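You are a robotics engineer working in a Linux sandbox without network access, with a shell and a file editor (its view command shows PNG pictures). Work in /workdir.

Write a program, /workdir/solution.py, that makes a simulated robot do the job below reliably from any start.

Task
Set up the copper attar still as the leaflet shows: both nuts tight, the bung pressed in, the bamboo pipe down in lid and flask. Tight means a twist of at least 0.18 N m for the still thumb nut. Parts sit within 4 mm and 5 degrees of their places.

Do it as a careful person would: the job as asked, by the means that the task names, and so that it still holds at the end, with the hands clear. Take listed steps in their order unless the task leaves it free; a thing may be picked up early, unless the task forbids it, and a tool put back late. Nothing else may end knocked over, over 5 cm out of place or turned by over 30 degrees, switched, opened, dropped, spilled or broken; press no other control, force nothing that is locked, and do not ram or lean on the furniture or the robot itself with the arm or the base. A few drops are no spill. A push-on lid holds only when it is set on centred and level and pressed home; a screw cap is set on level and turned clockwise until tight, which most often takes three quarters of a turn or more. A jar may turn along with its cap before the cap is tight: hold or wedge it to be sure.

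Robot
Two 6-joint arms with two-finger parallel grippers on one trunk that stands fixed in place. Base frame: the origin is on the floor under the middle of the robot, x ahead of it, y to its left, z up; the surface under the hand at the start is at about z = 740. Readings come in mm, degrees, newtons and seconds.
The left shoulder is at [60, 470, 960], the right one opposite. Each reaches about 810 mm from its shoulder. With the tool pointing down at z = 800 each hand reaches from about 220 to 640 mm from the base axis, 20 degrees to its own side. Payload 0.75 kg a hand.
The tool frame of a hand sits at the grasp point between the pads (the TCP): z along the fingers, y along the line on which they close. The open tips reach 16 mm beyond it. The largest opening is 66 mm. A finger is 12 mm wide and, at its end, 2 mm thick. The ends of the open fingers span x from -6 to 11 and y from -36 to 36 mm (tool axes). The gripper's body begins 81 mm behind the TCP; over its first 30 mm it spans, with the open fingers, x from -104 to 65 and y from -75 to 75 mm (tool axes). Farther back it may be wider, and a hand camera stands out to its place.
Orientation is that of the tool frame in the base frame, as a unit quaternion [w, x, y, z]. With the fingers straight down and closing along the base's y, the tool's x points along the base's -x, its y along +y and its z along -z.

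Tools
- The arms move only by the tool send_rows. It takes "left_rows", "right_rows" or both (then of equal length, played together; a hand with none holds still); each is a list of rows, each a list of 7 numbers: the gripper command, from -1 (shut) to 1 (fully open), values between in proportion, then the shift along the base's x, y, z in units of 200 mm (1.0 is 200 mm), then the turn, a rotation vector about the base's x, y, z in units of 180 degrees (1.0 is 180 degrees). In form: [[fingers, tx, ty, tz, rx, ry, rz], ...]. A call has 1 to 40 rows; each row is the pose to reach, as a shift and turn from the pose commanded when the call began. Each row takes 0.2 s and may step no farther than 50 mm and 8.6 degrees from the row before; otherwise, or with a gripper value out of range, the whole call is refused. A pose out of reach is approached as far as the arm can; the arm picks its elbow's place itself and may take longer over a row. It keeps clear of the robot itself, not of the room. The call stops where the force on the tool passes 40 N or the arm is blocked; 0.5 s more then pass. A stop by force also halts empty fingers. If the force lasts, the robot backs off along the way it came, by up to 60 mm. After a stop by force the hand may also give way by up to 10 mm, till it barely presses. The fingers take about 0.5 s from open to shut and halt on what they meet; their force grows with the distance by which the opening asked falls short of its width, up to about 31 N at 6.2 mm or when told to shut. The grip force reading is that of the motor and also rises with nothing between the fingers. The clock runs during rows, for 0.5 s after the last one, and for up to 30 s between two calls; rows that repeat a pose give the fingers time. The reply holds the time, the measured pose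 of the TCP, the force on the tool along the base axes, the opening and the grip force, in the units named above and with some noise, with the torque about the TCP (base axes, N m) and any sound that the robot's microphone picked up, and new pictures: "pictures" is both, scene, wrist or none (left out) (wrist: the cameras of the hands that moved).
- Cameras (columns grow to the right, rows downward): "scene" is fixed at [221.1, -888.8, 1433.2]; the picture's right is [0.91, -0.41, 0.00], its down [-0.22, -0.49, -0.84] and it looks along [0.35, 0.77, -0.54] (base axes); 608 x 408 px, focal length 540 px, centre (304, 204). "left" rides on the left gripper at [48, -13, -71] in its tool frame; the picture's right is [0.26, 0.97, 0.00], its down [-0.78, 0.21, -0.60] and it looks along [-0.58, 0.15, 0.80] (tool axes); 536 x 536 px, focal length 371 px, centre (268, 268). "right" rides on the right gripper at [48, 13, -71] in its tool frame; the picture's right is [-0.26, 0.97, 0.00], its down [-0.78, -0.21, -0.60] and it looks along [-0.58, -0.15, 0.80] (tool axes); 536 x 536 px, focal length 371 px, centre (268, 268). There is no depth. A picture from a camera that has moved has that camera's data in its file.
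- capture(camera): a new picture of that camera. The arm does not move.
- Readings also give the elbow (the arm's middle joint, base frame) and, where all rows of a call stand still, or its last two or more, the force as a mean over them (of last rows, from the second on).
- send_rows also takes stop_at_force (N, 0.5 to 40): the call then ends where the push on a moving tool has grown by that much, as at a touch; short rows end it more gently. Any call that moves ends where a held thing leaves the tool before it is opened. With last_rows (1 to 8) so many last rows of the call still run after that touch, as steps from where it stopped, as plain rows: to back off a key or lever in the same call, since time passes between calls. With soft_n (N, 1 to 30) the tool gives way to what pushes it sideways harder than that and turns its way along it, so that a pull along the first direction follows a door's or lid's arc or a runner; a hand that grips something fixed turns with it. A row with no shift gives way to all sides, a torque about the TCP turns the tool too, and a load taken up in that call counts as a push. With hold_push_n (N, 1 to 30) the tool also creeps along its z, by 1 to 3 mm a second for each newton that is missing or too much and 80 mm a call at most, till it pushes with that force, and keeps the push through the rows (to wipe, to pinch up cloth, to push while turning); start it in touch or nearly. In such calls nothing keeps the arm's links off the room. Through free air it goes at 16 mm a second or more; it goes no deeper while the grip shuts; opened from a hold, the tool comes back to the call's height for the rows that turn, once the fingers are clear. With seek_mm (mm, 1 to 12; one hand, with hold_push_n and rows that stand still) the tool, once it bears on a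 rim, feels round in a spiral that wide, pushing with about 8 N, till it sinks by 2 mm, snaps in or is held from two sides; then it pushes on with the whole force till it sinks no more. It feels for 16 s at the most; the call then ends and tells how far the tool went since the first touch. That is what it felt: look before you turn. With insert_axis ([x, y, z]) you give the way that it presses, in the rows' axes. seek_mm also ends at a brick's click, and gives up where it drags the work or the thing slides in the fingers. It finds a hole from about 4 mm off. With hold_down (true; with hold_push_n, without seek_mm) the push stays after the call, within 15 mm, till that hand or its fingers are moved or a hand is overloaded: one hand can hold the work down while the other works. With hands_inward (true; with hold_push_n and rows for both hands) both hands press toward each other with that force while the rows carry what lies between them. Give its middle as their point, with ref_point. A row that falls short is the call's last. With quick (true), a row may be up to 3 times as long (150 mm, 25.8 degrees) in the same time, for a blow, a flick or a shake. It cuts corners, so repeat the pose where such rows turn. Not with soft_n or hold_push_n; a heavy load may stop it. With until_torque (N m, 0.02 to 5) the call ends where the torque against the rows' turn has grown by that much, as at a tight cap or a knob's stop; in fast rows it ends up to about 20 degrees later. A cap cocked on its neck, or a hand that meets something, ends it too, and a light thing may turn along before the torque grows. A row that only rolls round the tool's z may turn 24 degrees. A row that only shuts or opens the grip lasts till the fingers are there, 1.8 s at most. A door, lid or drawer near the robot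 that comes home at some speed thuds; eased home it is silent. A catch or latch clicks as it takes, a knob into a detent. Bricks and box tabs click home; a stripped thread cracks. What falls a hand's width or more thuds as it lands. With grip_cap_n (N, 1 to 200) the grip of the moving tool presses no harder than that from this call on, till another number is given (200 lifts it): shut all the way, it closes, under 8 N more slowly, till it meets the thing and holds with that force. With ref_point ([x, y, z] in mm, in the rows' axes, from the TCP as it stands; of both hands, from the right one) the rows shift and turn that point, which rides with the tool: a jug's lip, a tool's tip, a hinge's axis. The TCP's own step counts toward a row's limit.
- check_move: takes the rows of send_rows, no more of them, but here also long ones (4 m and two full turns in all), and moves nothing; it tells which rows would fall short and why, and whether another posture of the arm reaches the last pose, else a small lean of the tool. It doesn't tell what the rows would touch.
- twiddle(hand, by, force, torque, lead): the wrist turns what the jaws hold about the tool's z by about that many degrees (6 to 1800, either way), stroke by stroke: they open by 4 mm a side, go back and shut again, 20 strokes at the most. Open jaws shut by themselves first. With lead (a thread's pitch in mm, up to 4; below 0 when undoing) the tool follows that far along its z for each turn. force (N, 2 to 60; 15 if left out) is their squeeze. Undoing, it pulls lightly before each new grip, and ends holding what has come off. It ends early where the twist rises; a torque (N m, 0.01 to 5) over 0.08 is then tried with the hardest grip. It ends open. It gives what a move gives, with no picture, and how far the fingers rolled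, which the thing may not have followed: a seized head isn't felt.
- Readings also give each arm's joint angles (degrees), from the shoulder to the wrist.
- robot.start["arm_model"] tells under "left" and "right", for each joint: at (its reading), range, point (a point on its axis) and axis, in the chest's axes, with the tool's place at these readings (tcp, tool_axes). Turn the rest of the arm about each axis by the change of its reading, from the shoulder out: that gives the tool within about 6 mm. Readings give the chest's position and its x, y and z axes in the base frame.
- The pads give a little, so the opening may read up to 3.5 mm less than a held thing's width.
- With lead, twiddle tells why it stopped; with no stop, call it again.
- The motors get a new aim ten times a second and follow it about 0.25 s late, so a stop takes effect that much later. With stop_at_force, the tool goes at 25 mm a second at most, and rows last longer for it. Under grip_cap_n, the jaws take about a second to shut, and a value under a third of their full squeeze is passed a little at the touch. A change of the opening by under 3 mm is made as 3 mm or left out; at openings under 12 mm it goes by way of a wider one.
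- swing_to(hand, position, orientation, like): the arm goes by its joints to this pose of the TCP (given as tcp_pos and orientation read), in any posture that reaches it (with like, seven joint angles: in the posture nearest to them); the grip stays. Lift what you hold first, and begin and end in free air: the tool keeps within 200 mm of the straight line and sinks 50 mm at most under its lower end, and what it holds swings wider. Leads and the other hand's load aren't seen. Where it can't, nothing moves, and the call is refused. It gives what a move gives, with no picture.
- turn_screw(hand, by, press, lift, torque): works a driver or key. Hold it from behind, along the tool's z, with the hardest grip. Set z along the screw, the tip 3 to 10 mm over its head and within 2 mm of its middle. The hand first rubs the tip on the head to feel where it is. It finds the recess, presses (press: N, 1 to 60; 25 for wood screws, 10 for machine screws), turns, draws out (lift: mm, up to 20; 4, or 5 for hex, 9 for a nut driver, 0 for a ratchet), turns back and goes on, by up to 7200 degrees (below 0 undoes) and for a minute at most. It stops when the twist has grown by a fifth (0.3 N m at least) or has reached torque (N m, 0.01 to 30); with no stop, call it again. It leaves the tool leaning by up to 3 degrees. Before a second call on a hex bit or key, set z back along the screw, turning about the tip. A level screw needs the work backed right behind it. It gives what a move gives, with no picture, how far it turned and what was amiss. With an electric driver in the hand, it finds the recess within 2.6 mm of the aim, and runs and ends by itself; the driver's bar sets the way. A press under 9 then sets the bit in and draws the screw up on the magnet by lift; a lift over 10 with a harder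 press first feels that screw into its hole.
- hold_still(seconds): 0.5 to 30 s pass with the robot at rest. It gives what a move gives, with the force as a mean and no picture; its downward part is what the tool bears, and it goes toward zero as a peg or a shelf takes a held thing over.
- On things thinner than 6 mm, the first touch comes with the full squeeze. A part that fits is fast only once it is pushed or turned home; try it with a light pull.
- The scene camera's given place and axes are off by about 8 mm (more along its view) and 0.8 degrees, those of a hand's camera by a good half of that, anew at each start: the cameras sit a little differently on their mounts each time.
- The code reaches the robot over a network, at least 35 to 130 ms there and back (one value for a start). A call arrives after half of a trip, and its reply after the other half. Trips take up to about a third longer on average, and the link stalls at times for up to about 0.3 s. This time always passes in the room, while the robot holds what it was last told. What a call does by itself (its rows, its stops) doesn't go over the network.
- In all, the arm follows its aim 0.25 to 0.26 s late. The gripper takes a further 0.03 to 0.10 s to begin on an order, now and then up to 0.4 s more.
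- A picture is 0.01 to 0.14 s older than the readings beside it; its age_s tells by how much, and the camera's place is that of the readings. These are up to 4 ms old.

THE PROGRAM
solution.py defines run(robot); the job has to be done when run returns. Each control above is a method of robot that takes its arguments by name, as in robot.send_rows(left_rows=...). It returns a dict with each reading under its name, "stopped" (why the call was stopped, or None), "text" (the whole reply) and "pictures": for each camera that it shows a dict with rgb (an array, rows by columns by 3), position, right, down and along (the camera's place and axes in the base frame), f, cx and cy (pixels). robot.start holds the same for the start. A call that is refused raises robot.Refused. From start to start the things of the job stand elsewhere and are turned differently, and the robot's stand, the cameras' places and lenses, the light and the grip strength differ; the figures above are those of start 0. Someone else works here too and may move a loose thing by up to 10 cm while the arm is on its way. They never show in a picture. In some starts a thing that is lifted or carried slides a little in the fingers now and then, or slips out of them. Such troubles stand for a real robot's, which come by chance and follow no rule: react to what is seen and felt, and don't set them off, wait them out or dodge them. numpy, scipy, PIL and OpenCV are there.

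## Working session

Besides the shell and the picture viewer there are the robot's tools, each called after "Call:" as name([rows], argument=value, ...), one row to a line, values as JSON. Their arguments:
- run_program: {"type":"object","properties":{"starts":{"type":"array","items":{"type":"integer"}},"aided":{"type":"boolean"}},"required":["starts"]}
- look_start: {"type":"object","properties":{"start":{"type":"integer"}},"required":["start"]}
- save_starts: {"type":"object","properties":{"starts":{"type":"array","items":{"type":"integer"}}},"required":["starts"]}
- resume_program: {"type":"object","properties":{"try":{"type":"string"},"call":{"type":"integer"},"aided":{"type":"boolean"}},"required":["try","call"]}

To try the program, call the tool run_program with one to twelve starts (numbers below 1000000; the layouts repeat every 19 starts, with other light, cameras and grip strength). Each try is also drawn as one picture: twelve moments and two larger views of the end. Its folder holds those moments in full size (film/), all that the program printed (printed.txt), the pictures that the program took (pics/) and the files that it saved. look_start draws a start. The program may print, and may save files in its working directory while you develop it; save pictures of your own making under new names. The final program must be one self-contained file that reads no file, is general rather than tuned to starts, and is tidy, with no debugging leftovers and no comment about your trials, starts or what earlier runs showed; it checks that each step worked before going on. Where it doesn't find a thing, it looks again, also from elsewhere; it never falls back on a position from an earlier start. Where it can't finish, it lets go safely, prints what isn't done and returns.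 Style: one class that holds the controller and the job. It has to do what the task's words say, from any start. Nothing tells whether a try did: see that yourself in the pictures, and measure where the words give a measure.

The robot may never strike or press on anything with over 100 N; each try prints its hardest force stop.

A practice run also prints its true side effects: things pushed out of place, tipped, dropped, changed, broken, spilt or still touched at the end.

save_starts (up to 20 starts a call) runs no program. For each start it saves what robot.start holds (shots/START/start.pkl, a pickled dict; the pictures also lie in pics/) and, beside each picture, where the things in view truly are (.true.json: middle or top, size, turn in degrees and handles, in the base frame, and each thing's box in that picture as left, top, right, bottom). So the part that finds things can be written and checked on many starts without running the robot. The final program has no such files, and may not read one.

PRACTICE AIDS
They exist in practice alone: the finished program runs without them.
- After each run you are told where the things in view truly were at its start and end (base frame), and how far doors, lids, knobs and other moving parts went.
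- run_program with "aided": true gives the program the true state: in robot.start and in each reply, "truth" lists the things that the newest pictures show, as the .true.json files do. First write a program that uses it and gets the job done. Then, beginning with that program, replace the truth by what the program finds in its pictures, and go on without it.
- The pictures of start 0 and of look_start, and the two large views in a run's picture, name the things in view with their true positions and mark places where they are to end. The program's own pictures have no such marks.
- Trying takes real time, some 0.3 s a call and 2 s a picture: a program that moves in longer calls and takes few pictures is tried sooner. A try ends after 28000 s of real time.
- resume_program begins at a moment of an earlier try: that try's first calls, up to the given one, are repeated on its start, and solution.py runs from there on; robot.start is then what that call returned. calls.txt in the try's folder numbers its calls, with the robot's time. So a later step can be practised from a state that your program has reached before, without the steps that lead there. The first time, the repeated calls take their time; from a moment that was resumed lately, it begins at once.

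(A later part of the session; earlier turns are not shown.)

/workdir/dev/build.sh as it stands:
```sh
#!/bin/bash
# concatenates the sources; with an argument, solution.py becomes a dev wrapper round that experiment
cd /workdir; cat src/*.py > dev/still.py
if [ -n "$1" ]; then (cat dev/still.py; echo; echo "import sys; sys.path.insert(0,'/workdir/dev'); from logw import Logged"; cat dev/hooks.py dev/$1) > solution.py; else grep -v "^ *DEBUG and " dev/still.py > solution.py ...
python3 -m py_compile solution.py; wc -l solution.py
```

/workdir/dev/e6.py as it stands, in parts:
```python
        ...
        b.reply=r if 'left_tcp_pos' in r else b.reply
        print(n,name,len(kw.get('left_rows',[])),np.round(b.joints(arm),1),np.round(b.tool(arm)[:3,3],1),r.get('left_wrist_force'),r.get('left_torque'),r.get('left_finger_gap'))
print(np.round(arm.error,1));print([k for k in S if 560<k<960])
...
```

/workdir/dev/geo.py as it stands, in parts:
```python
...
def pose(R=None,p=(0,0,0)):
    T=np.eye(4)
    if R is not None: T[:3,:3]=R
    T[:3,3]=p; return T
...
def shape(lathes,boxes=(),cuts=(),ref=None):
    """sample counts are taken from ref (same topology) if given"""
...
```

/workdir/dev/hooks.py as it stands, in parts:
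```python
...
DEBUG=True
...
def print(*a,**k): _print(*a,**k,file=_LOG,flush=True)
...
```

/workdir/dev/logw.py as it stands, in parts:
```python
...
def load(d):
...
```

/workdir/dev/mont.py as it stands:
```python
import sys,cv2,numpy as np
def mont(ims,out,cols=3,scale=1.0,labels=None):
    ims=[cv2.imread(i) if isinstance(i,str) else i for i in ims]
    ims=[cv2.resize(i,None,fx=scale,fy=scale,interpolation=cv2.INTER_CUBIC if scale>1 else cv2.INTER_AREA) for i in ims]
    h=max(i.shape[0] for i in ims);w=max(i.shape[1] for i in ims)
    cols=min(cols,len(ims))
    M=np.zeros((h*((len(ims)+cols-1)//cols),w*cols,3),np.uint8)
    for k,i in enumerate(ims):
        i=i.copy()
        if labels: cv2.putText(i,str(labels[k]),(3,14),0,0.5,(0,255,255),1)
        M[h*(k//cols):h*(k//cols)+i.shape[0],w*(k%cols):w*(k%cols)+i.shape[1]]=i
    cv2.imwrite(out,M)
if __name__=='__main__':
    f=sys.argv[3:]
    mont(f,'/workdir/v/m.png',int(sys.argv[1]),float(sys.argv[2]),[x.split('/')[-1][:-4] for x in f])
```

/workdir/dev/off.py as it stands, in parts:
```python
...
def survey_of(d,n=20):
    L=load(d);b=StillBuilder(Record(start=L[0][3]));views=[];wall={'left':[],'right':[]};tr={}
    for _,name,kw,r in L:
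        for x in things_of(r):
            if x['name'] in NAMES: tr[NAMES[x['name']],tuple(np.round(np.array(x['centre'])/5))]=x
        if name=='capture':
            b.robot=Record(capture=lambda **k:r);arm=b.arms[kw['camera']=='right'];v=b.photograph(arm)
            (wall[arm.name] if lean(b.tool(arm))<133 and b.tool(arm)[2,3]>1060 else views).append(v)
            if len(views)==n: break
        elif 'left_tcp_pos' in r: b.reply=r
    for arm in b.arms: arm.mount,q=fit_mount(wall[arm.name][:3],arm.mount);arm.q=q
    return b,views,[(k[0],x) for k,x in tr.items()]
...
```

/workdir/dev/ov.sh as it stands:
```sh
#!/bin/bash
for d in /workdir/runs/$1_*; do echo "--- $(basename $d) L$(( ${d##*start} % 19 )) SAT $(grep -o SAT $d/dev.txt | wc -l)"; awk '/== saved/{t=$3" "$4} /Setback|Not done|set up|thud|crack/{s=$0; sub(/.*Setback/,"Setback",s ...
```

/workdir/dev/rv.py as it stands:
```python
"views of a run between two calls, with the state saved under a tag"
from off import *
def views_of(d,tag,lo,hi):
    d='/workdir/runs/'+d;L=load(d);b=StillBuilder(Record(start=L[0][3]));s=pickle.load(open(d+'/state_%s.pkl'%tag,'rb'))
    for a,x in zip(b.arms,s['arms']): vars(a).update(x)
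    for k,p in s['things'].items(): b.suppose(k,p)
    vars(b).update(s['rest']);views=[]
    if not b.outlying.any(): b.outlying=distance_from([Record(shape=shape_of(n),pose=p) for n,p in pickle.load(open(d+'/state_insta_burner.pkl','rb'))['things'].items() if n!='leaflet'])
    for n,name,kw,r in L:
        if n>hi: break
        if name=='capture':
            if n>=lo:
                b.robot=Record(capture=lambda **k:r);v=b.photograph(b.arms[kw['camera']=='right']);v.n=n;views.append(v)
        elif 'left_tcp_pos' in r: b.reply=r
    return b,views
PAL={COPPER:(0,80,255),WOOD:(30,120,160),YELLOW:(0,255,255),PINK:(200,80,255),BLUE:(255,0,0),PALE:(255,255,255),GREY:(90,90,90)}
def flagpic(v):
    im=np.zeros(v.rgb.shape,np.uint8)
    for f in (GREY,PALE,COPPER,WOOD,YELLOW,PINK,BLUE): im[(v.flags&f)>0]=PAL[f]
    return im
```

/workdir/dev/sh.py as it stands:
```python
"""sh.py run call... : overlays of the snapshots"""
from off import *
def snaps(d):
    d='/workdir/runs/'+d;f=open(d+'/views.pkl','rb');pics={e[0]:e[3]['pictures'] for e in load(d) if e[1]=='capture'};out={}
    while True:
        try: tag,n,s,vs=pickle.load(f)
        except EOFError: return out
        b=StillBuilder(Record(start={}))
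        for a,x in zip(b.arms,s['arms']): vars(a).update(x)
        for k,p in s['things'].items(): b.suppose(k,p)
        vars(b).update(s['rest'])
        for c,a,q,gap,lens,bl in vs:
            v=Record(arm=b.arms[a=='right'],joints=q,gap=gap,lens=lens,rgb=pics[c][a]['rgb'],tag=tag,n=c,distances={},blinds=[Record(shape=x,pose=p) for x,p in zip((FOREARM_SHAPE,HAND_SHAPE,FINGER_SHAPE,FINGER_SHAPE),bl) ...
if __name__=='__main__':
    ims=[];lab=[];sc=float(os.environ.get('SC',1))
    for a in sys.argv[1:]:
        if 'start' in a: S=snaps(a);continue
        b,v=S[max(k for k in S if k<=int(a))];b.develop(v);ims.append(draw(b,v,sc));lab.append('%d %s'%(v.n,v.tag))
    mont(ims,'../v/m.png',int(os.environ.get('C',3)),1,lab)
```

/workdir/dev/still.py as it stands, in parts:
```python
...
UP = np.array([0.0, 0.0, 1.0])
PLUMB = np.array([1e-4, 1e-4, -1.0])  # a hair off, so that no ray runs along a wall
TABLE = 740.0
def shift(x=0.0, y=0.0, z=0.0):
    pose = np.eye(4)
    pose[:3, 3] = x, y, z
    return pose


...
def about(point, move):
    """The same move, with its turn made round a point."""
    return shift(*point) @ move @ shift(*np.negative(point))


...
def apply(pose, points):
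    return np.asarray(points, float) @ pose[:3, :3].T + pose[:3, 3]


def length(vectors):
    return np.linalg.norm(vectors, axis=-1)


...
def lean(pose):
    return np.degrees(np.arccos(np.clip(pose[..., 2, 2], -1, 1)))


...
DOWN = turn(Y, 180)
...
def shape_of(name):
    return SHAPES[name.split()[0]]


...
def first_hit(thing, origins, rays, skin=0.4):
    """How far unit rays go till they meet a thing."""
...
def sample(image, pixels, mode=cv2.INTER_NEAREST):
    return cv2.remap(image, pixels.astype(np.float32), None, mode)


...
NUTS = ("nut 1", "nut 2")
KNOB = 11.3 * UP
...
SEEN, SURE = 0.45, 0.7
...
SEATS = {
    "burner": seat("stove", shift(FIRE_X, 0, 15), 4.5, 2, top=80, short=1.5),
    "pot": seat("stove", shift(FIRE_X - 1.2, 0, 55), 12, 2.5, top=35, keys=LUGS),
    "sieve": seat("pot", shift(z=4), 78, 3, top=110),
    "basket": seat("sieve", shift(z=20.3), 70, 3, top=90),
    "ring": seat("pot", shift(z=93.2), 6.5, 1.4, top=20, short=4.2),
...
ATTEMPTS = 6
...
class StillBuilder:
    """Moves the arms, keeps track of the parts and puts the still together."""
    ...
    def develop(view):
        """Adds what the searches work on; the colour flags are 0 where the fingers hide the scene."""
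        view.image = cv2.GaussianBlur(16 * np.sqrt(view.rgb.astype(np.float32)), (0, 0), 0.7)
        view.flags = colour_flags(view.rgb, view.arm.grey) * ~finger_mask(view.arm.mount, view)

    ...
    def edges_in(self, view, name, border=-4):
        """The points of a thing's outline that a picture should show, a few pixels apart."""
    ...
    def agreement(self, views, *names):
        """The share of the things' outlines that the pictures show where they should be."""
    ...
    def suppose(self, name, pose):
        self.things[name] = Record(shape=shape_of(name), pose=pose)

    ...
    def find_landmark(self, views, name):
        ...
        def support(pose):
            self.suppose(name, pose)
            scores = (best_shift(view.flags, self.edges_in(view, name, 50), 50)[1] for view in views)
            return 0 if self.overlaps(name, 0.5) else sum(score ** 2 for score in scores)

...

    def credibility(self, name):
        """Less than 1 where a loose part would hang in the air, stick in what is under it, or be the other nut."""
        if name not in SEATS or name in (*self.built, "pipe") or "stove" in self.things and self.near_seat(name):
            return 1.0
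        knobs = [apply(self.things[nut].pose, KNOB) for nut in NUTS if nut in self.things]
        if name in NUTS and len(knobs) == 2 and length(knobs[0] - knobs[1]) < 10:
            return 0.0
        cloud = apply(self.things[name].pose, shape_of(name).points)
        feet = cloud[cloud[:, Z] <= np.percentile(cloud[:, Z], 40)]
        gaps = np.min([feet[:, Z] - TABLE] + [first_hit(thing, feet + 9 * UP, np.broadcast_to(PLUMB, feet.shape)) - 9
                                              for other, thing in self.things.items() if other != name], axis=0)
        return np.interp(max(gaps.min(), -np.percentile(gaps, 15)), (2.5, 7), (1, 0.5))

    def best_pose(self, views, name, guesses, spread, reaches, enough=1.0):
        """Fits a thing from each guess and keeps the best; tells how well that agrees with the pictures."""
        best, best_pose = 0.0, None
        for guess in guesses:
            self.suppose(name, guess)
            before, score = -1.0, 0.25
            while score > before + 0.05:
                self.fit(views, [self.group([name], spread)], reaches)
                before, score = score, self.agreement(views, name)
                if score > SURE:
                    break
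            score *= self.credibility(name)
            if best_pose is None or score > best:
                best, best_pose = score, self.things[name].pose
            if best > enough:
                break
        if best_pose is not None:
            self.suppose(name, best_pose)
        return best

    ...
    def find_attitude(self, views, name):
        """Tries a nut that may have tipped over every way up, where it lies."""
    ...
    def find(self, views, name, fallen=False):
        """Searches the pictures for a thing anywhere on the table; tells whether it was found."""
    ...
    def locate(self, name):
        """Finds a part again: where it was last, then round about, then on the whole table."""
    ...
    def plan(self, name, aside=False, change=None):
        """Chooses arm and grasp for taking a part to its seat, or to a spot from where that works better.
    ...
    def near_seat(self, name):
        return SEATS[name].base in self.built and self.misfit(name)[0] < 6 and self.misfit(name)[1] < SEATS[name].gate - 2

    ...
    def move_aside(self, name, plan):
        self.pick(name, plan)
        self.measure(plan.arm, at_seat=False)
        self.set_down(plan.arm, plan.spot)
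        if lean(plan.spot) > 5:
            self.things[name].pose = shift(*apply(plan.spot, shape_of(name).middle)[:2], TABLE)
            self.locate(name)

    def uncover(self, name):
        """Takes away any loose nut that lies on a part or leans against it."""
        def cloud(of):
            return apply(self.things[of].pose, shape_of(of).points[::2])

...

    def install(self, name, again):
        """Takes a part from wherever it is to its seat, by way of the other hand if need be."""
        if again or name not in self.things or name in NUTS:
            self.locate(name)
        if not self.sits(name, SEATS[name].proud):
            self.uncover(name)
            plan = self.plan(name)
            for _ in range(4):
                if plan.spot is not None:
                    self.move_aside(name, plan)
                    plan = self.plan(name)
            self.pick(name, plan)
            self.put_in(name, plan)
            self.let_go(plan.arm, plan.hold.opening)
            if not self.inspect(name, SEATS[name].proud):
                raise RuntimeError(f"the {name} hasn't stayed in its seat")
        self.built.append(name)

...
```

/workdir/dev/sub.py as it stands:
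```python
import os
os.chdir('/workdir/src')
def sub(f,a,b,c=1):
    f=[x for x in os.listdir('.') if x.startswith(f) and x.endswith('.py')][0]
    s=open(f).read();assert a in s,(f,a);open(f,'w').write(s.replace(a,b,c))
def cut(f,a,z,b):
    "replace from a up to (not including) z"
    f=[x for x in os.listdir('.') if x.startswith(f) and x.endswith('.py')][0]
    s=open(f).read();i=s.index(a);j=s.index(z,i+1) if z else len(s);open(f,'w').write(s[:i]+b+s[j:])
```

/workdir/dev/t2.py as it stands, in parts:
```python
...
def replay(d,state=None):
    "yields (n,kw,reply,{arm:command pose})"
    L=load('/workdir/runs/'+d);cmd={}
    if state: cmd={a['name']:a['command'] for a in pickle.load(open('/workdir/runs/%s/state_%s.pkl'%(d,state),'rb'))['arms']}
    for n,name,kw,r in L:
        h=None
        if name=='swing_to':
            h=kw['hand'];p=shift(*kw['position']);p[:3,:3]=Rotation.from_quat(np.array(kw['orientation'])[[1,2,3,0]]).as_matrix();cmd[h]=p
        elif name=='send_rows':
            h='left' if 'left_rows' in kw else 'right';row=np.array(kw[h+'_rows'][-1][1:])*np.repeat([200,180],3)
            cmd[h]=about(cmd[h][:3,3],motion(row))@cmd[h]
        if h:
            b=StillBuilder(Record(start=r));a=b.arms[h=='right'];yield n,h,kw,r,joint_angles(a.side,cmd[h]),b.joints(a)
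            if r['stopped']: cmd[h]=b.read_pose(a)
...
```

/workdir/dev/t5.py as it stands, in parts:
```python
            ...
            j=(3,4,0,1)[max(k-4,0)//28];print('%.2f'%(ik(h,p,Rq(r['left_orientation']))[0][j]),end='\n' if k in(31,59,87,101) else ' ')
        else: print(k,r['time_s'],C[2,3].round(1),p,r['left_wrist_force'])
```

View /workdir/v/m.png

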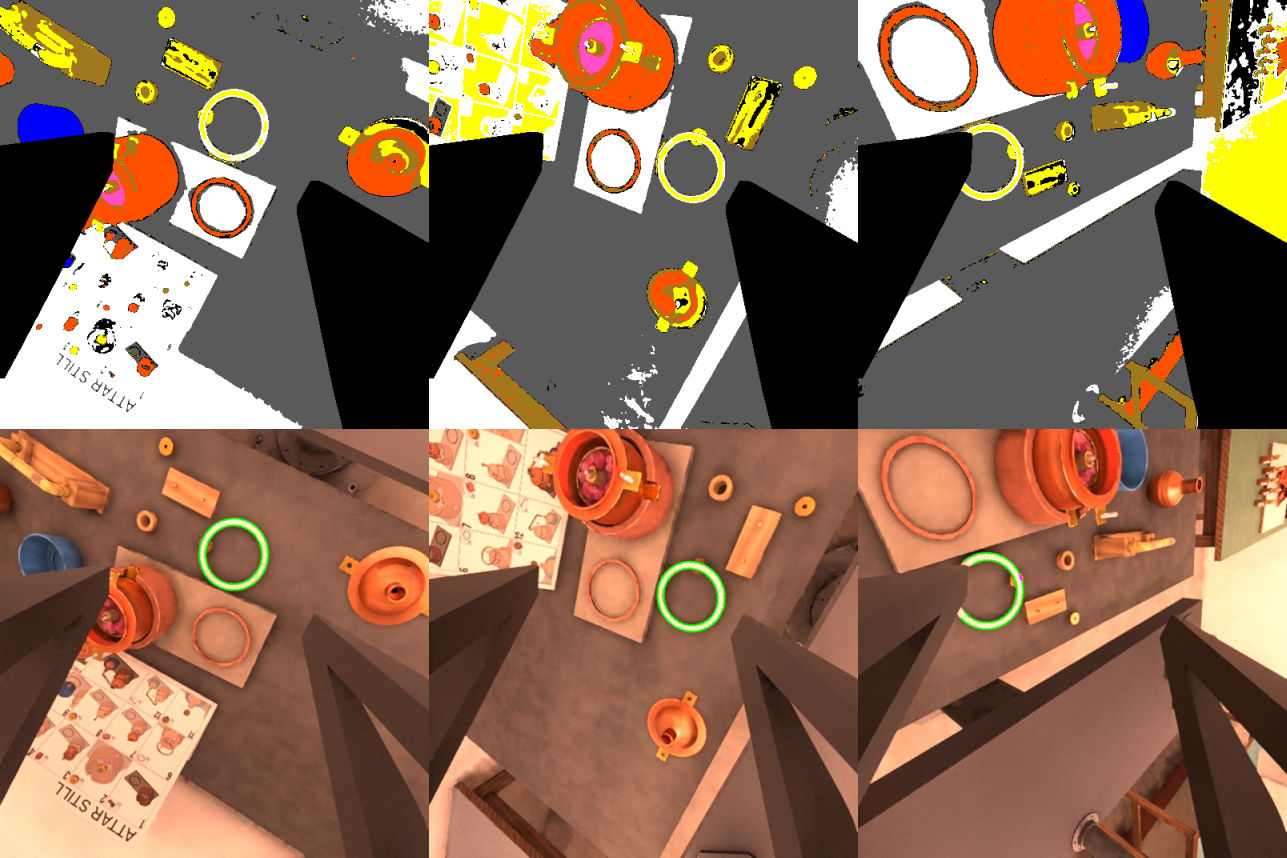

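```bash
cd /workdir/dev; cat > ed.py <<'EOF'
from sub import *
cut('g_','''    def credibility(self, name):''','''    def best_pose(''','''    def unrest(self, name):
        """How far a part would hang in the air, or stick in what is under it."""
        cloud = apply(self.things[name].pose, shape_of(name).points)
        feet = cloud[cloud[:, Z] <= np.percentile(cloud[:, Z], 40)]
        gaps = np.min([feet[:, Z] - TABLE] + [first_hit(thing, feet + 9 * UP, np.broadcast_to(PLUMB, feet.shape)) - 9
                                              for other, thing in self.things.items() if other != name], axis=0)
        return max(gaps.min(), -np.percentile(gaps, 15))

    def credibility(self, views, name):
        """Less than 1 where a loose part would rest on nothing, lack its colour, or be the other nut."""
        if name not in SEATS or name in (*self.built, "pipe") or "stove" in self.things and self.near_seat(name):
            return 1.0
        knobs = [apply(self.things[nut].pose, KNOB) for nut in NUTS if nut in self.things]
        if name in NUTS and len(knobs) == 2 and length(knobs[0] - knobs[1]) < 10:
            return 0.0
        tinted = [True]
        for view in views:
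            seen = self.edges_in(view, name)
            if seen.count:
                tinted += list(sample(view.flags, (seen.pixels - 2 * seen.normals)[None])[0] & seen.colours > 0)
        DEBUG and vars(self).update(last_cred=(round(float(self.unrest(name)), 1), round(float(np.mean(tinted)), 2)))
        return np.interp(self.unrest(name), (2.5, 7), (1, 0.5)) * np.interp(np.mean(tinted), (0.15, 0.35), (0.5, 1))

''')
sub('g_','self.credibility(name)','self.credibility(views, name)',9)
sub('g_','''        self.suppose(name, pose)
        if score < SEEN:''','''        self.suppose(name, pose @ about(shape.middle, DOWN) if name == "ring" and lean(pose) > 90 else pose)
        if score < SEEN:''')
cut('i_','''        def cloud(of):''','''    def install(''','''        def covers(nut):
            over, under = (apply(self.things[of].pose, shape_of(of).points[::2]) for of in (nut, name))
            return (cdist(over, under[under[:, Z] < over[:, Z].max() - 4]) < 3).any()

        for nut in NUTS:
            if nut in self.things and nut not in (name, *self.built) and covers(nut):
                self.locate(nut)
                if covers(nut):
                    self.move_aside(nut, self.plan(nut, aside=True))

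''')
sub('i_','''            self.uncover(name)
''','''            if again < ATTEMPTS / 2:
                self.uncover(name)
''')
EOF
python3 ed.py; bash build.sh x_tq.py; cat > e21.py <<'EOF'
from rv import *
import still
bp=StillBuilder.best_pose
def f(s,v,n,*a):
    r=bp(s,v,n,*a);r>.2 and print('   %.2f cred %.2f'%(r,s.credibility(v,n)),s.last_cred,np.round(s.things[n].pose[:3,3]),round(lean(s.things[n].pose)));return r
StillBuilder.best_pose=f
b,vs=views_of('053_start72','insta_ring',445,450);print([v.n for v in vs])
b.suppose('nut 2',shift(382,0,740))
print(b.find(vs,'ring',True),b.things['ring'].pose[:3,3],lean(b.things['ring'].pose))
b,vs=views_of('053_start114','insta_nut 1',394,407);print([v.n for v in vs])
print(b.find(vs[:3],'nut 1',True),b.things['nut 1'].pose[:3,3],lean(b.things['nut 1'].pose))
b.suppose('nut 1',shift(326.8,-129.7,734.9));print(b.find_attitude(vs[3:],'nut 1'))
EOF
python3 e21.py
cat > e22.py <<'EOF'
from sh import *
import collections
R=collections.defaultdict(list)
for d in sorted(glob.glob('/workdir/runs/05[023]_*')):
    d=d.split('/')[-1]
    try: S=snaps(d)
    except Exception as e: continue
    by=collections.defaultdict(list)
    for c,(b,v) in S.items():
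        if v.tag.startswith(('close','confirm')): by[id(b)].append((b,v))
    for L in by.values():
        b=L[0][0];n=L[0][1].tag.split(' ',1)[1];vs=[v for _,v in L]
        if n not in b.things: continue
        for v in vs: b.develop(v)
        b.last_cred=None;c=b.credibility(vs,n)
        if b.last_cred:
            R[n.split()[0]].append(b.last_cred)
            if c<0.95: print(d,vs[-1].n,vs[-1].tag,'%.2f'%b.agreement(vs,n),b.last_cred)
for n,r in R.items(): r=np.array(r);print(n,len(r),np.percentile(r[:,0],[50,90]).round(1),np.percentile(r[:,1],[10,50]).round(2))
EOF
timeout 550 python3 e22.py
```

```text
2178 solution.py
[446, 448, 450]
   0.56 cred 1.00 (-0.0, 0.89) [379.  50. 740.] 0
   0.26 cred 0.36 (5.0, 0.02) [525.  97. 761.] 175
   0.27 cred 0.42 (3.9, 0.01) [524.  97. 765.] 179
   0.24 cred 0.33 (5.5, 0.0) [525.  97. 761.] 176
   0.25 cred 0.36 (5.0, 0.0) [524.  98. 761.] 176
   0.25 cred 0.36 (4.9, 0.0) [524.  97. 762.] 175
   0.98 cred 1.00 (0.8, 1.0) [378.  51. 757.] 172
True [377.66715941  49.81444421 749.1839117 ] 8.22220556188072
[395, 398, 400, 404, 407]
   0.69 cred 0.76 (4.7, 0.98) [ 327. -130.  735.] 0
   0.80 cred 1.00 (1.4, 0.96) [ 327. -130.  758.] 178
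True [ 326.8556284 -129.9963269  757.7786916] 178.3113145191811
   0.88 cred 1.00 (0.4, 0.96) [ 327. -130.  757.] 179
0.8800792864222002
050_start65 70 close nut 2 0.00 (0.4, 0.0)
050_start67 217 close sieve 0.33 (137.6, 0.97)
050_start69 67 close burner 0.68 (49.3, 0.52)
050_start71 280 close ring 0.22 (138.3, 0.22)
050_start71 415 close nut 1 0.00 (0.0, 0.0)
050_start72 318 close sieve 0.91 (1.9, 0.0)
050_start72 321 confirm sieve 0.89 (1.9, 0.0)
050_start75 237 close basket 0.33 (14.1, 0.36)
050_start94 237 close basket 0.13 (109.0, 0.09)
052_start103 502 close nut 1 0.06 (35.7, 0.01)
052_start108 365 close lid 0.46 (10.3, 0.58)
052_start72 88 close burner 0.32 (155.0, 0.11)
052_start72 1495 close flask 0.27 (166.0, 0.14)
052_start97 472 close nut 2 0.16 (23.0, 0.17)
053_start114 393 close nut 1 0.11 (154.3, 0.01)
053_start114 407 close nut 1 0.86 (5.9, 0.98)
053_start114 412 confirm nut 1 0.88 (5.9, 0.88)
053_start114 417 confirm nut 1 0.89 (5.9, 0.61)
053_start117 451 close nut 1 0.62 (8.1, 0.37)
053_start117 454 confirm nut 1 0.50 (7.8, 0.17)
053_start117 460 confirm nut 1 0.55 (7.7, 0.09)
053_start72 444 close ring 0.41 (209.4, 0.13)
053_start72 456 close ring 0.64 (6.5, 0.0)
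053_start72 459 confirm ring 0.48 (6.6, 0.01)
053_start72 485 close ring 0.67 (5.3, 0.07)
053_start72 489 confirm ring 0.55 (2.1, 0.04)
053_start72 521 close ring 0.68 (1.7, 0.09)
053_start72 525 confirm ring 0.65 (1.6, 0.16)
burner 67 [0.  0.2] [0.72 0.91]
pot 60 [0. 0.] [0.63 0.84]
sieve 63 [0. 0.] [0.94 1.  ]
basket 61 [0.  0.3] [0.93 0.98]
ring 63 [0.  1.7] [0.17 0.84]
lid 51 [0. 0.] [0.57 0.82]
nut 184 [0.3 1. ] [0.7  0.96]
tub 48 [0. 0.] [0.74 0.95]
flask 52 [0. 0.] [0.6  0.72]
bung 42 [0. 0.] [0.94 0.98]
```

```bash
cd /workdir; grep -h -A3 "close#67" runs/050_start69/dev.txt | cut -c1-200; grep -o "plan nut.*lean 1[2-8][0-9].*" runs/0*/dev.txt | head; cat dev/e11.py; cat dev/x_tip.py | head -40; cat dev/fake.py
```

```text
runs/052_start103/dev.txt:plan nut 1 left cost 94.7 tilt 129 w 25.5 at (512,216,757) lean 178 via(338,247)
"righting plans for fallen parts"
from p1 import *
for s in eval(sys.argv[1]):
    b=world(s)
    for n in SEATS:
        if n in b.things and n.split()[0] in sys.argv[2:] and n!='nut 2':
            home=b.things[n].pose;A=tipped_attitudes(shape_of(n));A=A[::6] if len(A)>20 else A
            for a in A:
                b.suppose(n,shift(*home[:2,3],740)@a);t=time.time()
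                try: p=b.plan(n);r='%s %.0f w%.0f th%.0f pick%.0f %s'%(p.arm.name[0],p.cost,p.hold.width,lean(p.grasp@DOWN),lean(b.things[n].pose@p.grasp@DOWN),'direct' if p.spot is None else 'lean%.0f tool%.0f'%(lean(p.spot),lean(p.spot@p.grasp@DOWN)))
                except RuntimeError: r='NONE'
                print(s,n,'%.0f'%lean(a),a[:2,2].round(1),r,'%.0fs'%(time.time()-t),flush=True)
        b.suppose(n,b.seat_pose(n));b.built.append(n)
import os
ATTEMPTS=3
def topple(b,name,slant):
    global GRIP_TILTS
    keep=GRIP_TILTS;GRIP_TILTS=np.array([-55,-50,-45,45,50,55])
    try: plan=b.plan(name,aside=True)
    finally: GRIP_TILTS=keep
    b.pick(name,plan);b.measure(plan.arm,[]);arm=plan.arm;maps=b.free_room(name)
    A=np.array([turn(Z,h)@resting(shape_of(name),turn(X,slant)@turn(Z,s)) for h in range(0,360,20) for s in range(0,360,20)])
    spots=np.reshape([s@A for s in b.free_spots(name,maps) if s[0,3]>380],(-1,4,4))
    c=b.posture_costs(arm,maps,spots@inverse(arm.in_hand),40,plan.hold.opening);print('topple',name,c.min(),_f(spots[c.argmin()][:3,3]))
    b.set_down(arm,spots[c.argmin()]);b.things[name].pose=plan.source
def run(robot):
    b=StillBuilder(Logged(robot));b.persist(b.get_ready,'parts')
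    s=int(os.getcwd().split('start')[1])
    def stand(name,again):
        b.locate(name)
        for k in range(4):
            if lean(b.things[name].pose)<10: return print('UPRIGHT',name)
            p=b.plan(name,aside=True);print('release lean %.0f'%lean(p.spot));b.move_aside(name,p)
    for name,slant in {0:[('sieve',95),('burner',100)],5:[('basket',85),('sieve',95)],14:[('burner',85),('flask',90),('bung',100)]}[s]:
        def lay(name,again): topple(b,name,slant)
        if b.persist(lay,name): b.persist(stand,name)
"a kinematic stand-in for the robot, to catch slips of the pen"
from sh import *
import still
class Fake:
    class Refused(Exception): pass
    def __init__(s,b): s.n=0;s.b=b;s.cmd={a.name:a.command.copy() for a in b.arms};s.gap={a.name:66. for a in b.arms}
    def r(s):
        s.n+=1;o=dict(stopped=None,text='',time_s=0,heard='snap')
        for a in s.b.arms:
            q=joint_angles(a.side,s.cmd[a.name]);sag,fr=servo_lag(q);P=tool_pose(a.side,q+sag-fr*a.slack);n=a.name
            w=a.plan.hold.width-1.5 if a.plan else 0
            o.update({n+'_tcp_pos':P[:3,3],n+'_orientation':Rotation.from_matrix(P[:3,:3]).as_quat()[[3,0,1,2]],n+'_wrist_force':[0,0,0],n+'_mean force':[0,0,0],
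              n+'_torque':[0,0,0.4*any(6<t.turns and not s.b.is_tight(k) for k,t in s.b.threads.items())],n+'_finger_gap':24 if abs(s.gap[n]-18)<.01 else max(s.gap[n],w)})
        return o
    def send_rows(s,**k):
        for n in s.cmd:
            if n+'_rows' in k:
                r=np.array(k[n+'_rows'][-1]);s.gap[n]=33*(r[0]+1);s.cmd[n]=about(s.cmd[n][:3,3],motion(r[1:]*np.repeat([200,180],3)))@s.cmd[n]
        return s.r()
    def swing_to(s,hand,position,orientation):
        P=shift(*position);P[:3,:3]=Rotation.from_quat(np.array(orientation)[[1,2,3,0]]).as_matrix();s.cmd[hand]=P;return s.r()
b=StillBuilder(Record(start={}));_s=pickle.load(open('/workdir/runs/047_start4/state_insta_burner.pkl','rb'))
for a,x in zip(b.arms,_s['arms']): vars(a).update(x)
for k,p in _s['things'].items(): b.suppose(k,p)
b.outlying=distance_from([t for n,t in b.things.items() if n!='leaflet'])
b.robot=Fake(b);b.reply=b.robot.r();rng=np.random.default_rng(1);still.DEBUG=False
b.photograph=lambda arm:Record(arm=arm,joints=b.joints(arm))
def refit(views,names,spread,frame=None):
    n=names[0]
    if n in SEATS and not any(a.held==n for a in b.arms) and b.misfit(n)[0]<8: b.things[n].pose=shift(*rng.normal(size=2)*(.3+1.5*(n in('lid','flask') and 'nut 2' in b.built and n in b.built)))@b.seat_pose(n)@turn(Z,heading(inverse(b.seat_pose(n))@b.things[n].pose))
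    return .9
b.refit=refit;b.best_pose=lambda *a,**k:.9
for m in ('nudge','install','clamp','centre','line_up'):
    def w(f):
        def g(*a): print(f.__name__,a[0],flush=True);return f(*a)
        g.__name__=f.__name__;return g
    setattr(b,m,w(getattr(b,m)))
_l=b.lower
def low(arm,goal,*a):
    try: return _l(arm,goal,*a)
    except RuntimeError:
        import traceback;traceback.print_stack(limit=3);print(a[0],np.round(b.solve(arm,goal)),np.round(b.joints(arm)),arm.trim);raise
b.lower=low
b.find_attitude=lambda *a:.9;b.edges_in=lambda *a:Record(count=99)
b.get_ready=lambda *a:None
b.run();b.feel_for_hole(b.arms[0]);b.nudge('tub',b.along_stove(np.ones(2)),0);b.nudge('lid',shift(1),4,LUGS);print(b.robot.n)
```

```bash
cd /workdir; cat > dev/ty.py <<'EOF'
import glob,sys,numpy as np
for f in sorted(glob.glob('/workdir/runs/%s_*/tq.txt'%sys.argv[1])):
    R=[eval(l) for l in open(f)]
    for n in ('nut 1','nut 2'):
        r=[x for x in R if x['name']==n and x['yaw'] is not None]
        if not r: continue
        a=np.unwrap([-(x['yaw']-x['pot']) for x in r],period=180);a-=a[-1]
        base=np.median([x['tq'][2] for x,y in zip(r,a) if y<-60 and x['tag']=='held'] or [.11])
        print(f.split('/')[-2][9:],'t%d b%.2f'%(r[-1]['tilt'],base),' '.join(('%d:%d'%(y,round(100*(x['tq'][2]-base))) if x['tag']=='held' else '|') for x,y in zip(r,a) if y>-50))
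EOF
python3 dev/ty.py 053
```

```text
100 t1 b0.12 -44:3 -30:6 -17:12 -6:25 | 0:24 | 0:27
100 t30 b0.12 -43:-1 -27:-10 -13:-2 -7:1 | 0:24 | 0:15 | 0:23 | 0:23
110 t34 b0.12 -38:5 | -23:12 -10:37 | 0:33
110 t1 b0.15 -39:6 -25:9 -12:20 | 0:30
111 t1 b0.17 -41:10 -29:12 | -24:12 | -21:6 -11:26 | 0:38
111 t20 b0.11 -46:4 | -30:4 -16:7 -4:24 | -3:26 | -1:22 | 0:24
112 t1 b0.12 -39:14 | -28:9 -15:20 | -1:25 | -1:21 | 0:23
112 t23 b0.13 -47:-1 -37:8 | -24:15 | -18:12 -7:26 | -5:9 -4:15 | -3:19 | -2:21 | 0:30
113 t11 b0.15 -36:9 -21:18 | -14:14 | 0:34
113 t38 b0.11 -42:-2 -28:14 | -14:22 | -13:16 | -13:14 | -12:6 | -12:5 -9:13 | -7:11 1:8 | 0:25
114 t1 b0.20 -44:4 -30:12 | -17:6 -16:17 | -3:27 | -1:21 | -1:13 | -1:17 | -1:11 | -1:20 | -1:9 | -1:19 | -1:9 | 0:18
114 t32 b0.11 -47:-2 | -33:9 -20:11 -20:18 | -18:18 | -16:10 -14:20 | -13:10 -12:22 | -10:11 -10:-26 | -2:27 | 0:36
120 t1 b0.14 -43:12 | -29:9 -15:18 | -14:10 -6:26 | -6:11 | -5:9 -5:34 | -1:17 | 0:21 | 0:20
120 t21 b0.10 -46:-3 -32:5 -22:12 -21:17 | -8:23 | -3:22 | -2:12 0:-10 | 0:28
```

```bash
cd /workdir; cat > dev/ty.py <<'EOF'
import glob,sys,numpy as np
for f in sorted(glob.glob('/workdir/runs/%s_*/tq.txt'%sys.argv[1])):
    R=[eval(l) for l in open(f)]
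    for n in ('nut 1','nut 2'):
        r=[x for x in R if x['name']==n and x['yaw'] is not None]
        if not r: continue
        a=np.unwrap([-(x['yaw']-x['pot']) for x in r],period=180);a-=a[-1]
        for x in r: x['t']=x['tq'][2]-np.cross(x['lever'],x['f'])[2]
        print(f.split('/')[-2][9:],'t%d ff%.0f'%(r[-1]['tilt'],r[-1]['ff']),' '.join(('%d:%d'%(y,round(100*x['t'])) if x['tag']=='held' else '|') for x,y in zip(r,a) if y>-125))
EOF
python3 dev/ty.py 053; grep -o "close#6[0-9] burner.*" -A3 runs/050_start69/dev.txt | cut -c1-200
```

```text
100 t1 ff32 -120:-3943 -115:-3871 | -101:-466 -87:389 -72:2399 -58:176 -44:1346 -30:282 -17:-1822 -6:-747 | 0:-214 | 0:1167
100 t30 ff30 -113:9238 -108:9512 | -94:-727 -79:-2913 -63:9803 -58:9804 | -43:-652 -27:-3376 -13:10382 -7:8799 | 0:-922 | 0:1581 | 0:733 | 0:-813
110 t34 ff32 -112:-3016 -97:707 | -82:-1132 -67:1520 | -53:-6029 -38:-1511 | -23:-192 -10:2706 | 0:-2673
110 t1 ff33 -117:-79 -102:59 -97:-83 | -84:-4063 -69:-1913 -54:-2289 -39:-3948 -25:-3128 -12:-2713 | 0:4013
111 t1 ff33 -120:-2630 -115:-1508 | -100:2933 -85:1616 -70:2892 -56:1286 -41:3380 -29:3439 | -24:511 | -21:207 -11:2419 | 0:-184
111 t20 ff31 -120:-962 -105:-2871 -90:-1660 -75:6707 -60:9619 -46:10107 | -30:-2345 -16:-3012 -4:1185 | -3:2984 | -1:1037 | 0:2560
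112 t1 ff30 -119:-122 -104:299 -89:-451 -84:176 | -70:-1082 -55:925 -39:-1227 | -28:-448 -15:-588 | -1:-1218 | -1:-244 | 0:841
112 t23 ff33 -124:3586 | -107:3207 -91:1731 -76:-52 -63:-287 -47:1785 -37:3367 | -24:4356 | -18:4359 -7:2117 | -5:490 -4:-2722 | -3:3016 | -2:5862 | 0:6693
113 t11 ff33 -116:-7350 -100:-11361 -85:-12632 -80:-13805 | -65:638 -51:85 -36:-219 -21:13 | -14:1372 | 0:-512
113 t38 ff27 -115:9804 | -101:-365 -86:254 | -71:-1861 -57:5338 | -42:-2574 -28:8894 | -14:-2731 | -13:-3147 | -13:-2871 | -12:-385 | -12:5866 -9:8448 | -7:-1309 1:12205 | 0:932
114 t1 ff31 -120:2838 -105:-420 -100:3360 | -87:270 -73:705 -58:-1735 -44:4419 -30:2560 | -17:3676 -16:3026 | -3:-457 | -1:929 | -1:2280 | -1:1282 | -1:2234 | -1:2414 | -1:290 | -1:-3347 | -1:765 | 0:785
114 t32 ff31 -116:6849 -113:14027 | -100:-958 -86:3369 -81:10160 | -66:-2582 -52:-2201 -47:8364 | -33:14 -20:2194 -20:9617 | -18:2610 | -16:1496 -14:371 | -13:1780 -12:6773 | -10:2138 -10:2685 | -2:4028 | 0:-2807
120 t1 ff33 -121:-611 -107:-1716 -102:106 | -87:518 -73:-387 -58:798 -43:3094 | -29:353 -15:4343 | -14:1254 -6:-108 | -6:397 | -5:1160 -5:480 | -1:-599 | 0:420 | 0:170
120 t21 ff31 -116:9653 -101:8701 -91:9125 | -76:-3740 -61:-4689 -46:-2930 -32:2008 -22:10462 -21:10156 | -8:-289 | -3:1170 | -2:2604 0:4502 | 0:-790
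```

```bash
cd /workdir; sed -i "s#np.cross(x\['lever'\],x\['f'\])\[2\]#np.cross(x['lever'],x['f'])[2]/1000#; s/if y>-125/if y>-95/; s/if not r: continue/if not r or r[-1]['tilt']<5: continue/" dev/ty.py; python3 dev/ty.py 053; awk '/insta_burner/{p=1} /insta_pot/{p=0} p' runs/050_start69/dev.txt | cut -c1-200 | head
```

```text
100 t30 ff30 -94:10 -79:10 -63:21 -58:24 | -43:10 -27:-1 -13:20 -7:22 | 0:35 | 0:29 | 0:36 | 0:34
110 t34 ff32 -82:9 -67:16 | -53:6 -38:15 | -23:24 -10:52 | 0:42
111 t20 ff31 -90:7 -75:18 -60:17 -46:25 | -30:13 -16:15 -4:35 | -3:40 | -1:34 | 0:37
112 t23 ff33 -91:15 -76:12 -63:13 -47:14 -37:24 | -24:32 | -18:29 -7:41 | -5:22 -4:25 | -3:35 | -2:40 | 0:50
113 t11 ff33 -85:5 -80:9 | -65:21 -51:19 -36:24 -21:33 | -14:29 | 0:47
113 t38 ff27 -86:8 | -71:9 -57:14 | -42:6 -28:34 | -14:30 | -13:24 | -13:22 | -12:17 | -12:22 -9:32 | -7:21 1:31 | 0:37
114 t32 ff31 -86:10 -81:21 | -66:8 -52:12 -47:17 | -33:20 -20:24 -20:39 | -18:32 | -16:22 -14:31 | -13:23 -12:40 | -10:24 -10:-12 | -2:42 | 0:44
120 t21 ff31 -91:19 | -76:9 -61:8 -46:4 -32:17 -22:32 -21:37 | -8:33 | -3:33 | -2:25 0:5 | 0:37
== saved insta_burner call 62 t=107 cpu 32
  misfit 423.1 z-15.0 t0.0
 plan burner left cost 11.6 tilt 9 w 17 at (294,356,740) lean 0 via(302,-24)
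Setback: the burner isn't where it was.
  burner [-0.0, -0.03, 0.58]  close#70 burner True 0.64
  misfit 380.7 z36.4 t5.7
 plan burner left cost 11.3 tilt 9 w 17 at (344,331,791) lean 6 via(302,-24)
Setback: the burner isn't where it was.
  burner [0.19, 0.36, 0.47]  close#77 burner False 0.53
  find burner True (355.9,287.1,740.0) lean 0
```

```bash
cd /workdir; for r in 047 048 049 050 052 053; do bash dev/ov.sh $r 2>/dev/null; done | grep Setback | sed 's/the \(left\|right\) \(arm\|hand\)//; s/stopped: stopped in row [0-9]* (.* hand): //; s/; the comm.*//; s/nut [12]/nut/g; s/ call//' | cut -c1-80 | sort | uniq -c; cd dev; python3 e11.py "[0,2,15]" nut 2>&1 | tail -30;  awk '/insta_nut 1/{p=1} /insta_nut 2/{p=0} p' ../runs/052_start103/dev.txt | grep "plan\|close\|find" | cut -c1-150
```

```text
      1 centr_pot: Setback:  the force on the tool passed its limit at 40 N (the reading
      1 clamp_lid: Setback:  the force on the tool passed its limit at 152 N (the readin
      9 clamp_lid: Setback:  the held thing left the tool
      3 clamp_lid: Setback: the nut isn't down and tight on the lid.
      4 clamp_lid: Setback: the nut isn't in the fingers.
      2 clamp_lid: Setback: the nut isn't where it was.
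      4 get_r_parts: Setback: no grasp takes the nut to its place.
      4 get_r_parts: Setback: the nut isn't where it was.
      2 insta_basket: Setback:  the held thing left the tool
      4 insta_basket: Setback: the basket isn't to be seen.
      2 insta_basket: Setback: the basket isn't where it was.
      1 insta_burner: Setback:  the held thing left the tool
      4 insta_burner: Setback: no grasp takes the burner to its place.
      4 insta_burner: Setback: the burner isn't where it was.
      1 insta_flask: Setback:  is held off its way.
      1 insta_flask: Setback:  the held thing left the tool
      2 insta_lid: Setback:  the held thing left the tool
      3 insta_lid: Setback: the lid isn't where it was.
      1 insta_lid: Setback: the nut isn't where it was.
      5 insta_nut: Setback:  the held thing left the tool
      1 insta_nut: Setback: the nut hasn't stayed in its seat.
      2 insta_nut: Setback: the nut isn't in the fingers.
      8 insta_nut: Setback: the nut isn't where it was.
      1 insta_pot: Setback:  the held thing left the tool
      1 insta_pot: Setback: the pot doesn't go into its seat.
      1 insta_ring: Setback:  can't come straight down.
      2 insta_ring: Setback:  the force on the tool passed its limit at 40 N (the readin
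      5 insta_ring: Setback:  the held thing left the tool
      3 insta_sieve: Setback:  the held thing left the tool
      2 insta_sieve: Setback: the sieve isn't to be seen.
      1 insta_tub: Setback:  the held thing left the tool
      1 insta_tub: Setback: the tub isn't where it was.
      4 line__flask: Setback: the flask isn't where it was.
0 nut 1 47 [-0.  -0.7] r 18 w26 th29 pick18 lean0 tool29 13s
0 nut 1 47 [ 0.7 -0. ] r 18 w26 th29 pick18 lean0 tool29 13s
0 nut 1 90 [0. 1.] l 15 w26 th39 pick51 direct 13s
0 nut 1 90 [-1.  0.] r 24 w26 th46 pick44 lean0 tool46 13s
0 nut 1 90 [-0. -1.] r 52 w26 th59 pick31 lean15 tool60 18s
0 nut 1 90 [ 1. -0.] r 26 w26 th56 pick34 lean0 tool56 12s
2 nut 1 180 [ 0. -0.] r 99 w26 th129 pick51 lean90 tool82 4s
2 nut 1 180 [ 0. -0.] r 99 w26 th129 pick51 lean90 tool140 4s
2 nut 1 180 [0. 0.] r 99 w26 th129 pick51 lean90 tool98 4s
2 nut 1 180 [-0.  0.] r 98 w26 th141 pick39 lean90 tool126 4s
2 nut 1 47 [0.  0.7] r 8 w26 th46 pick14 direct 2s
2 nut 1 47 [-0.7  0. ] r 6 w26 th34 pick13 direct 3s
2 nut 1 47 [-0.  -0.7] r 6 w26 th34 pick14 direct 3s
2 nut 1 47 [ 0.7 -0. ] r 8 w26 th44 pick8 direct 2s
2 nut 1 90 [0. 1.] r 65 w26 th69 pick23 lean30 tool67 16s
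2 nut 1 90 [-1.  0.] r 11 w26 th49 pick41 direct 12s
2 nut 1 90 [-0. -1.] r 11 w26 th49 pick41 direct 12s
2 nut 1 90 [ 1. -0.] r 63 w26 th81 pick14 lean30 tool77 5s
15 nut 1 180 [ 0. -0.] r 98 w26 th141 pick39 lean90 tool96 5s
15 nut 1 180 [ 0. -0.] l 96 w26 th141 pick39 lean90 tool126 5s
15 nut 1 180 [0. 0.] r 98 w26 th141 pick39 lean90 tool84 5s
15 nut 1 180 [-0.  0.] r 96 w26 th141 pick39 lean90 tool126 5s
15 nut 1 47 [0.  0.7] r 5 w26 th26 pick21 direct 3s
15 nut 1 47 [-0.7  0. ] r 7 w26 th46 pick1 direct 3s
15 nut 1 47 [-0.  -0.7] r 6 w26 th24 pick23 direct 3s
15 nut 1 47 [ 0.7 -0. ] r 5 w26 th26 pick21 direct 3s
15 nut 1 90 [0. 1.] r 15 w26 th51 pick39 direct 14s
15 nut 1 90 [-1.  0.] r 66 w26 th89 pick1 lean45 tool89 6s
15 nut 1 90 [-0. -1.] r 11 w26 th46 pick44 direct 12s
15 nut 1 90 [ 1. -0.] r 11 w26 th54 pick36 direct 12s
  close#475 nut 1 True 0.94
 plan nut 1 left cost 3.1 tilt 9 w 25.5 at (479,239,739) lean 0 
  close#502 nut 1 False 0.03
  find nut 1 True (512.0,215.7,755.9) lean 177
  close#515 nut 1 True 0.70
 plan nut 1 left cost 94.7 tilt 129 w 25.5 at (512,216,757) lean 178 via(338,247)
 20.8/1.6 9.6/0.5 6.8/1.6 4.3/2.3 3.1/0.2 | 0.1/2.2!5 -0.2/2.5!10 |  close#550 nut 1 True 0.47
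 plan nut 1 left cost 11.0 tilt 51 w 25.5 at (339,245,752) lean 90 
```

```bash
cd /workdir; grep -l "limit at [0-9][0-9]* N" runs/0[45]*/dev.txt; f=$(grep -l "limit at 152" runs/*/dev.txt); echo $f; grep -B6 "limit at 152" $f | cut -c1-330
```

```text
runs/045_start1/dev.txt
runs/047_start11/dev.txt
runs/047_start3/dev.txt
runs/053_start72/dev.txt
runs/047_start3/dev.txt
  nut 2 [0.87, 0.91] 1.5/1.0 | 0.04 0.12 end#648 1.18 [0.4 2.  2.3] 25.2 [596.3 110.5 904.6]
 | 0.15 0.13 end#651 1.42 [0.6 3.2 0.9] 25.6 [596.3 110.5 904.6]
  nut 2 [0.93, 0.91] -0.3/2.7 -0.6/0.4 | 0.11 0.12 end#657 1.65 [ 1.9  1.8 -0.3] 26.0 [596.7 110.4 904.7]
 | 0.12 0.13 end#660 1.89 [ 1.6  3.8 -1.3] 25.2 [596.7 110.4 904.7]
  nut 2 [0.31, 0.9] -0.1/1.8 | 0.10 0.09 end#665 2.12 [1.4 2.8 0. ] 25.2 [600.1 110.3 904.5]
 | 0.12 0.11 end#668 2.36 [1.4 2.7 0.9] 25.0 [600.1 110.3 904.5]
  nut 2 [0.63, 0.91] -2.0/1.8 -6.2/2.4!2 -6.4/4.6!8 -7.4/10.0!12 |Setback: the left arm stopped: stopped in row 3 (left hand): the force on the tool passed its limit at 152 N (the readings are from after the stop); the commanded pose is now the measured one.
```

```bash
cd /workdir/dev; cat > e23.py <<'EOF'
from off import *
L=load('/workdir/runs/047_start3')
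for n,name,kw,r in L:
    if 666<n<680 and name=='send_rows':
        rows=np.array(kw['left_rows']);print(n,len(rows),'g%.0f'%(33*(rows[-1,0]+1)),np.round(rows[-1,1:]*np.repeat([200,180],3),1),'|',r['left_tcp_pos'],r['left_wrist_force'],r['left_finger_gap'],r['left_joint angles'])
EOF
python3 e23.py; ls ../bak; diff <(sed -n '/def screw/,/def turn_once/p' ../bak/src_050/h_*.py) <(sed -n '/def screw/,/def turn_once/p' ../src/h_*.py); ls ../runs/047_start3; ls ../runs | grep -i "04[78]"
```

```text
src_050
src_052
calls.txt
dev.txt
film.png
printed.txt
solution.py
state_centr_pot.pkl
state_clamp_lid.pkl
state_get_r_parts.pkl
state_insta_basket.pkl
state_insta_bung.pkl
state_insta_burner.pkl
state_insta_flask.pkl
state_insta_lid.pkl
state_insta_nut 1.pkl
state_insta_nut 2.pkl
state_insta_pipe.pkl
state_insta_pot.pkl
state_insta_ring.pkl
state_insta_sieve.pkl
state_insta_tub.pkl
state_line__flask.pkl
state_press_bung.pkl
047_start0
047_start1
047_start10
047_start11
047_start13
047_start15
047_start24
047_start3
047_start31
047_start37
047_start4
047_start8
048_start15Traceback (most recent call last):
  File "/workdir/dev/e23.py", line 2, in <module>
    L=load('/workdir/runs/047_start3')
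  File "/workdir/dev/logw.py", line 24, in load
    with open(d+'/log.pkl','rb') as f:
         ~~~~^^^^^^^^^^^^^^^^^^^
FileNotFoundError: [Errno 2] No such file or directory: '/workdir/runs/047_start3/log.pkl'
```

```bash
cd /workdir; for p in "def lower/,/def feel" "def steer/,/def lower" "def screw/,/def turn_once"; do diff <(sed -n "/$p/p" runs/047_start3/solution.py) <(sed -n "/$p/p" dev/still.py) | cut -c1-170; done; sed -n '670,677p' runs/047_start3/calls.txt | cut -c1-200; cat > dev/mf.py <<'EOF'
import pickle,glob,sys,numpy as np
for f in sorted(sum((glob.glob('/workdir/runs/%s_*/log.pkl'%a) for a in sys.argv[1:]),[])):
    F=open(f,'rb');m=[]
    while True:
        try: n,name,kw,r=pickle.load(F)
        except EOFError: break
        if 'left_wrist_force' in r: m.append((round(max(np.linalg.norm(r[a+'_wrist_force']) for a in('left','right'))),n))
    print(f.split('/')[-2],sorted(m)[-3:],end='; ')
EOF
python3 dev/mf.py 052 053
```

```text
9a10,11
>         if not self.reaches(arm, shift(z=end) @ goal, 15):
>             raise RuntimeError(f"the {arm.name} hand can't come straight down")
14,15c16,17
<             if count and np.isfinite(within):
<                 self.steer(arm, shift(z=height) @ goal, keys)
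---
>             if count and np.isfinite(within) and not self.steer(arm, shift(z=height) @ goal, keys):
>                 within = np.inf
2c2,5
<         """Trims the joints towards a pose. The large joints move in jerks, so the wrist does the fine work."""
---
>         """Trims the joints towards a pose; tells whether that still takes no more than free air would.
> 
>         The large joints move in jerks, so the wrist does the fine work.
>         """
11c14,18
<         arm.trim = np.clip(arm.trim + np.repeat([0.7, 0.5], 3) * change, -4, 4)
---
>         trim = arm.trim + np.repeat([0.7, 0.5], 3) * change
>         free = (abs(trim) < MOST_TRIM).all()
>         DEBUG and not free and print(" SAT", np.round(trim, 1), end="")
>         arm.trim = trim if free else arm.trim / 2
>         return free
1,2c1,5
<     def screw(self, name, turns=MOST_TURNS):
<         """Turns a nut clockwise, stroke by stroke, till it has had so many turns in all or is tight."""
---
>     def screw(self, name, turns):
>         """Turns a nut clockwise, stroke by stroke, till it has had so many turns in all or is tight.
> 
>         It ends early where the pot has slid out of the stroke's reach.
>         """
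13c16
<         arm.opening, seen_at = 44, -1.0
---
>         arm.opening, seen_at, begun = 44, -1.0, thread.turns
18c21
<             if thread.turns > seen_at + 0.4 or self.twists(name).max(initial=0) > TIGHT / 2:
---
>             if thread.turns > min(seen_at + 0.4, FEWEST_TURNS):
21a25,26
>                 if thread.turns > begun and joint_room(self.solve(arm, poses())).min() < -1.9:
>                     break
670 1422.6 s capture
671 1424.1 s send_rows
672 1425.5 s send_rows
673 1427.4 s send_rows
674 1430.0 s send_rows
675 1431.4 s send_rows
676 1433.1 s send_rows
677 1435.2 s send_rows
052_start100 [(28, 794), (29, 1081), (31, 795)]; 052_start103 [(22, 911), (22, 1094), (22, 1384)]; 052_start106 [(29, 1002), (30, 998), (32, 999)]; 052_start108 [(22, 829), (24, 1157), (24, 1158)]; 052_start110 [(29, 1118), (29, 1119), (31, 1111)]; 052_start72 [(26, 1318), (29, 1314), (33, 1313)]; 052_start96 [(21, 881), (21, 888), (21, 889)]; 052_start97 [(19, 873), (19, 885), (19, 1057)]; 052_start99 [(20, 840), (21, 288), (21, 1095)]; 053_start100 [(23, 778), (25, 774), (29, 775)]; 053_start110 [(27, 1209), (28, 1211), (32, 1204)]; 053_start111 [(20, 1022), (20, 1023), (21, 1024)]; 053_start112 [(23, 1110), (25, 1111), (29, 921)]; 053_start113 [(26, 1022), (27, 1021), (33, 1023)]; 053_start114 [(27, 1056), (29, 1007), (30, 1006)]; 053_start117 [(17, 301), (17, 304), (18, 184)]; 053_start120 [(19, 968), (19, 1174), (22, 1138)]; 053_start72 [(20, 190), (33, 473), (34, 506)]; 
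```

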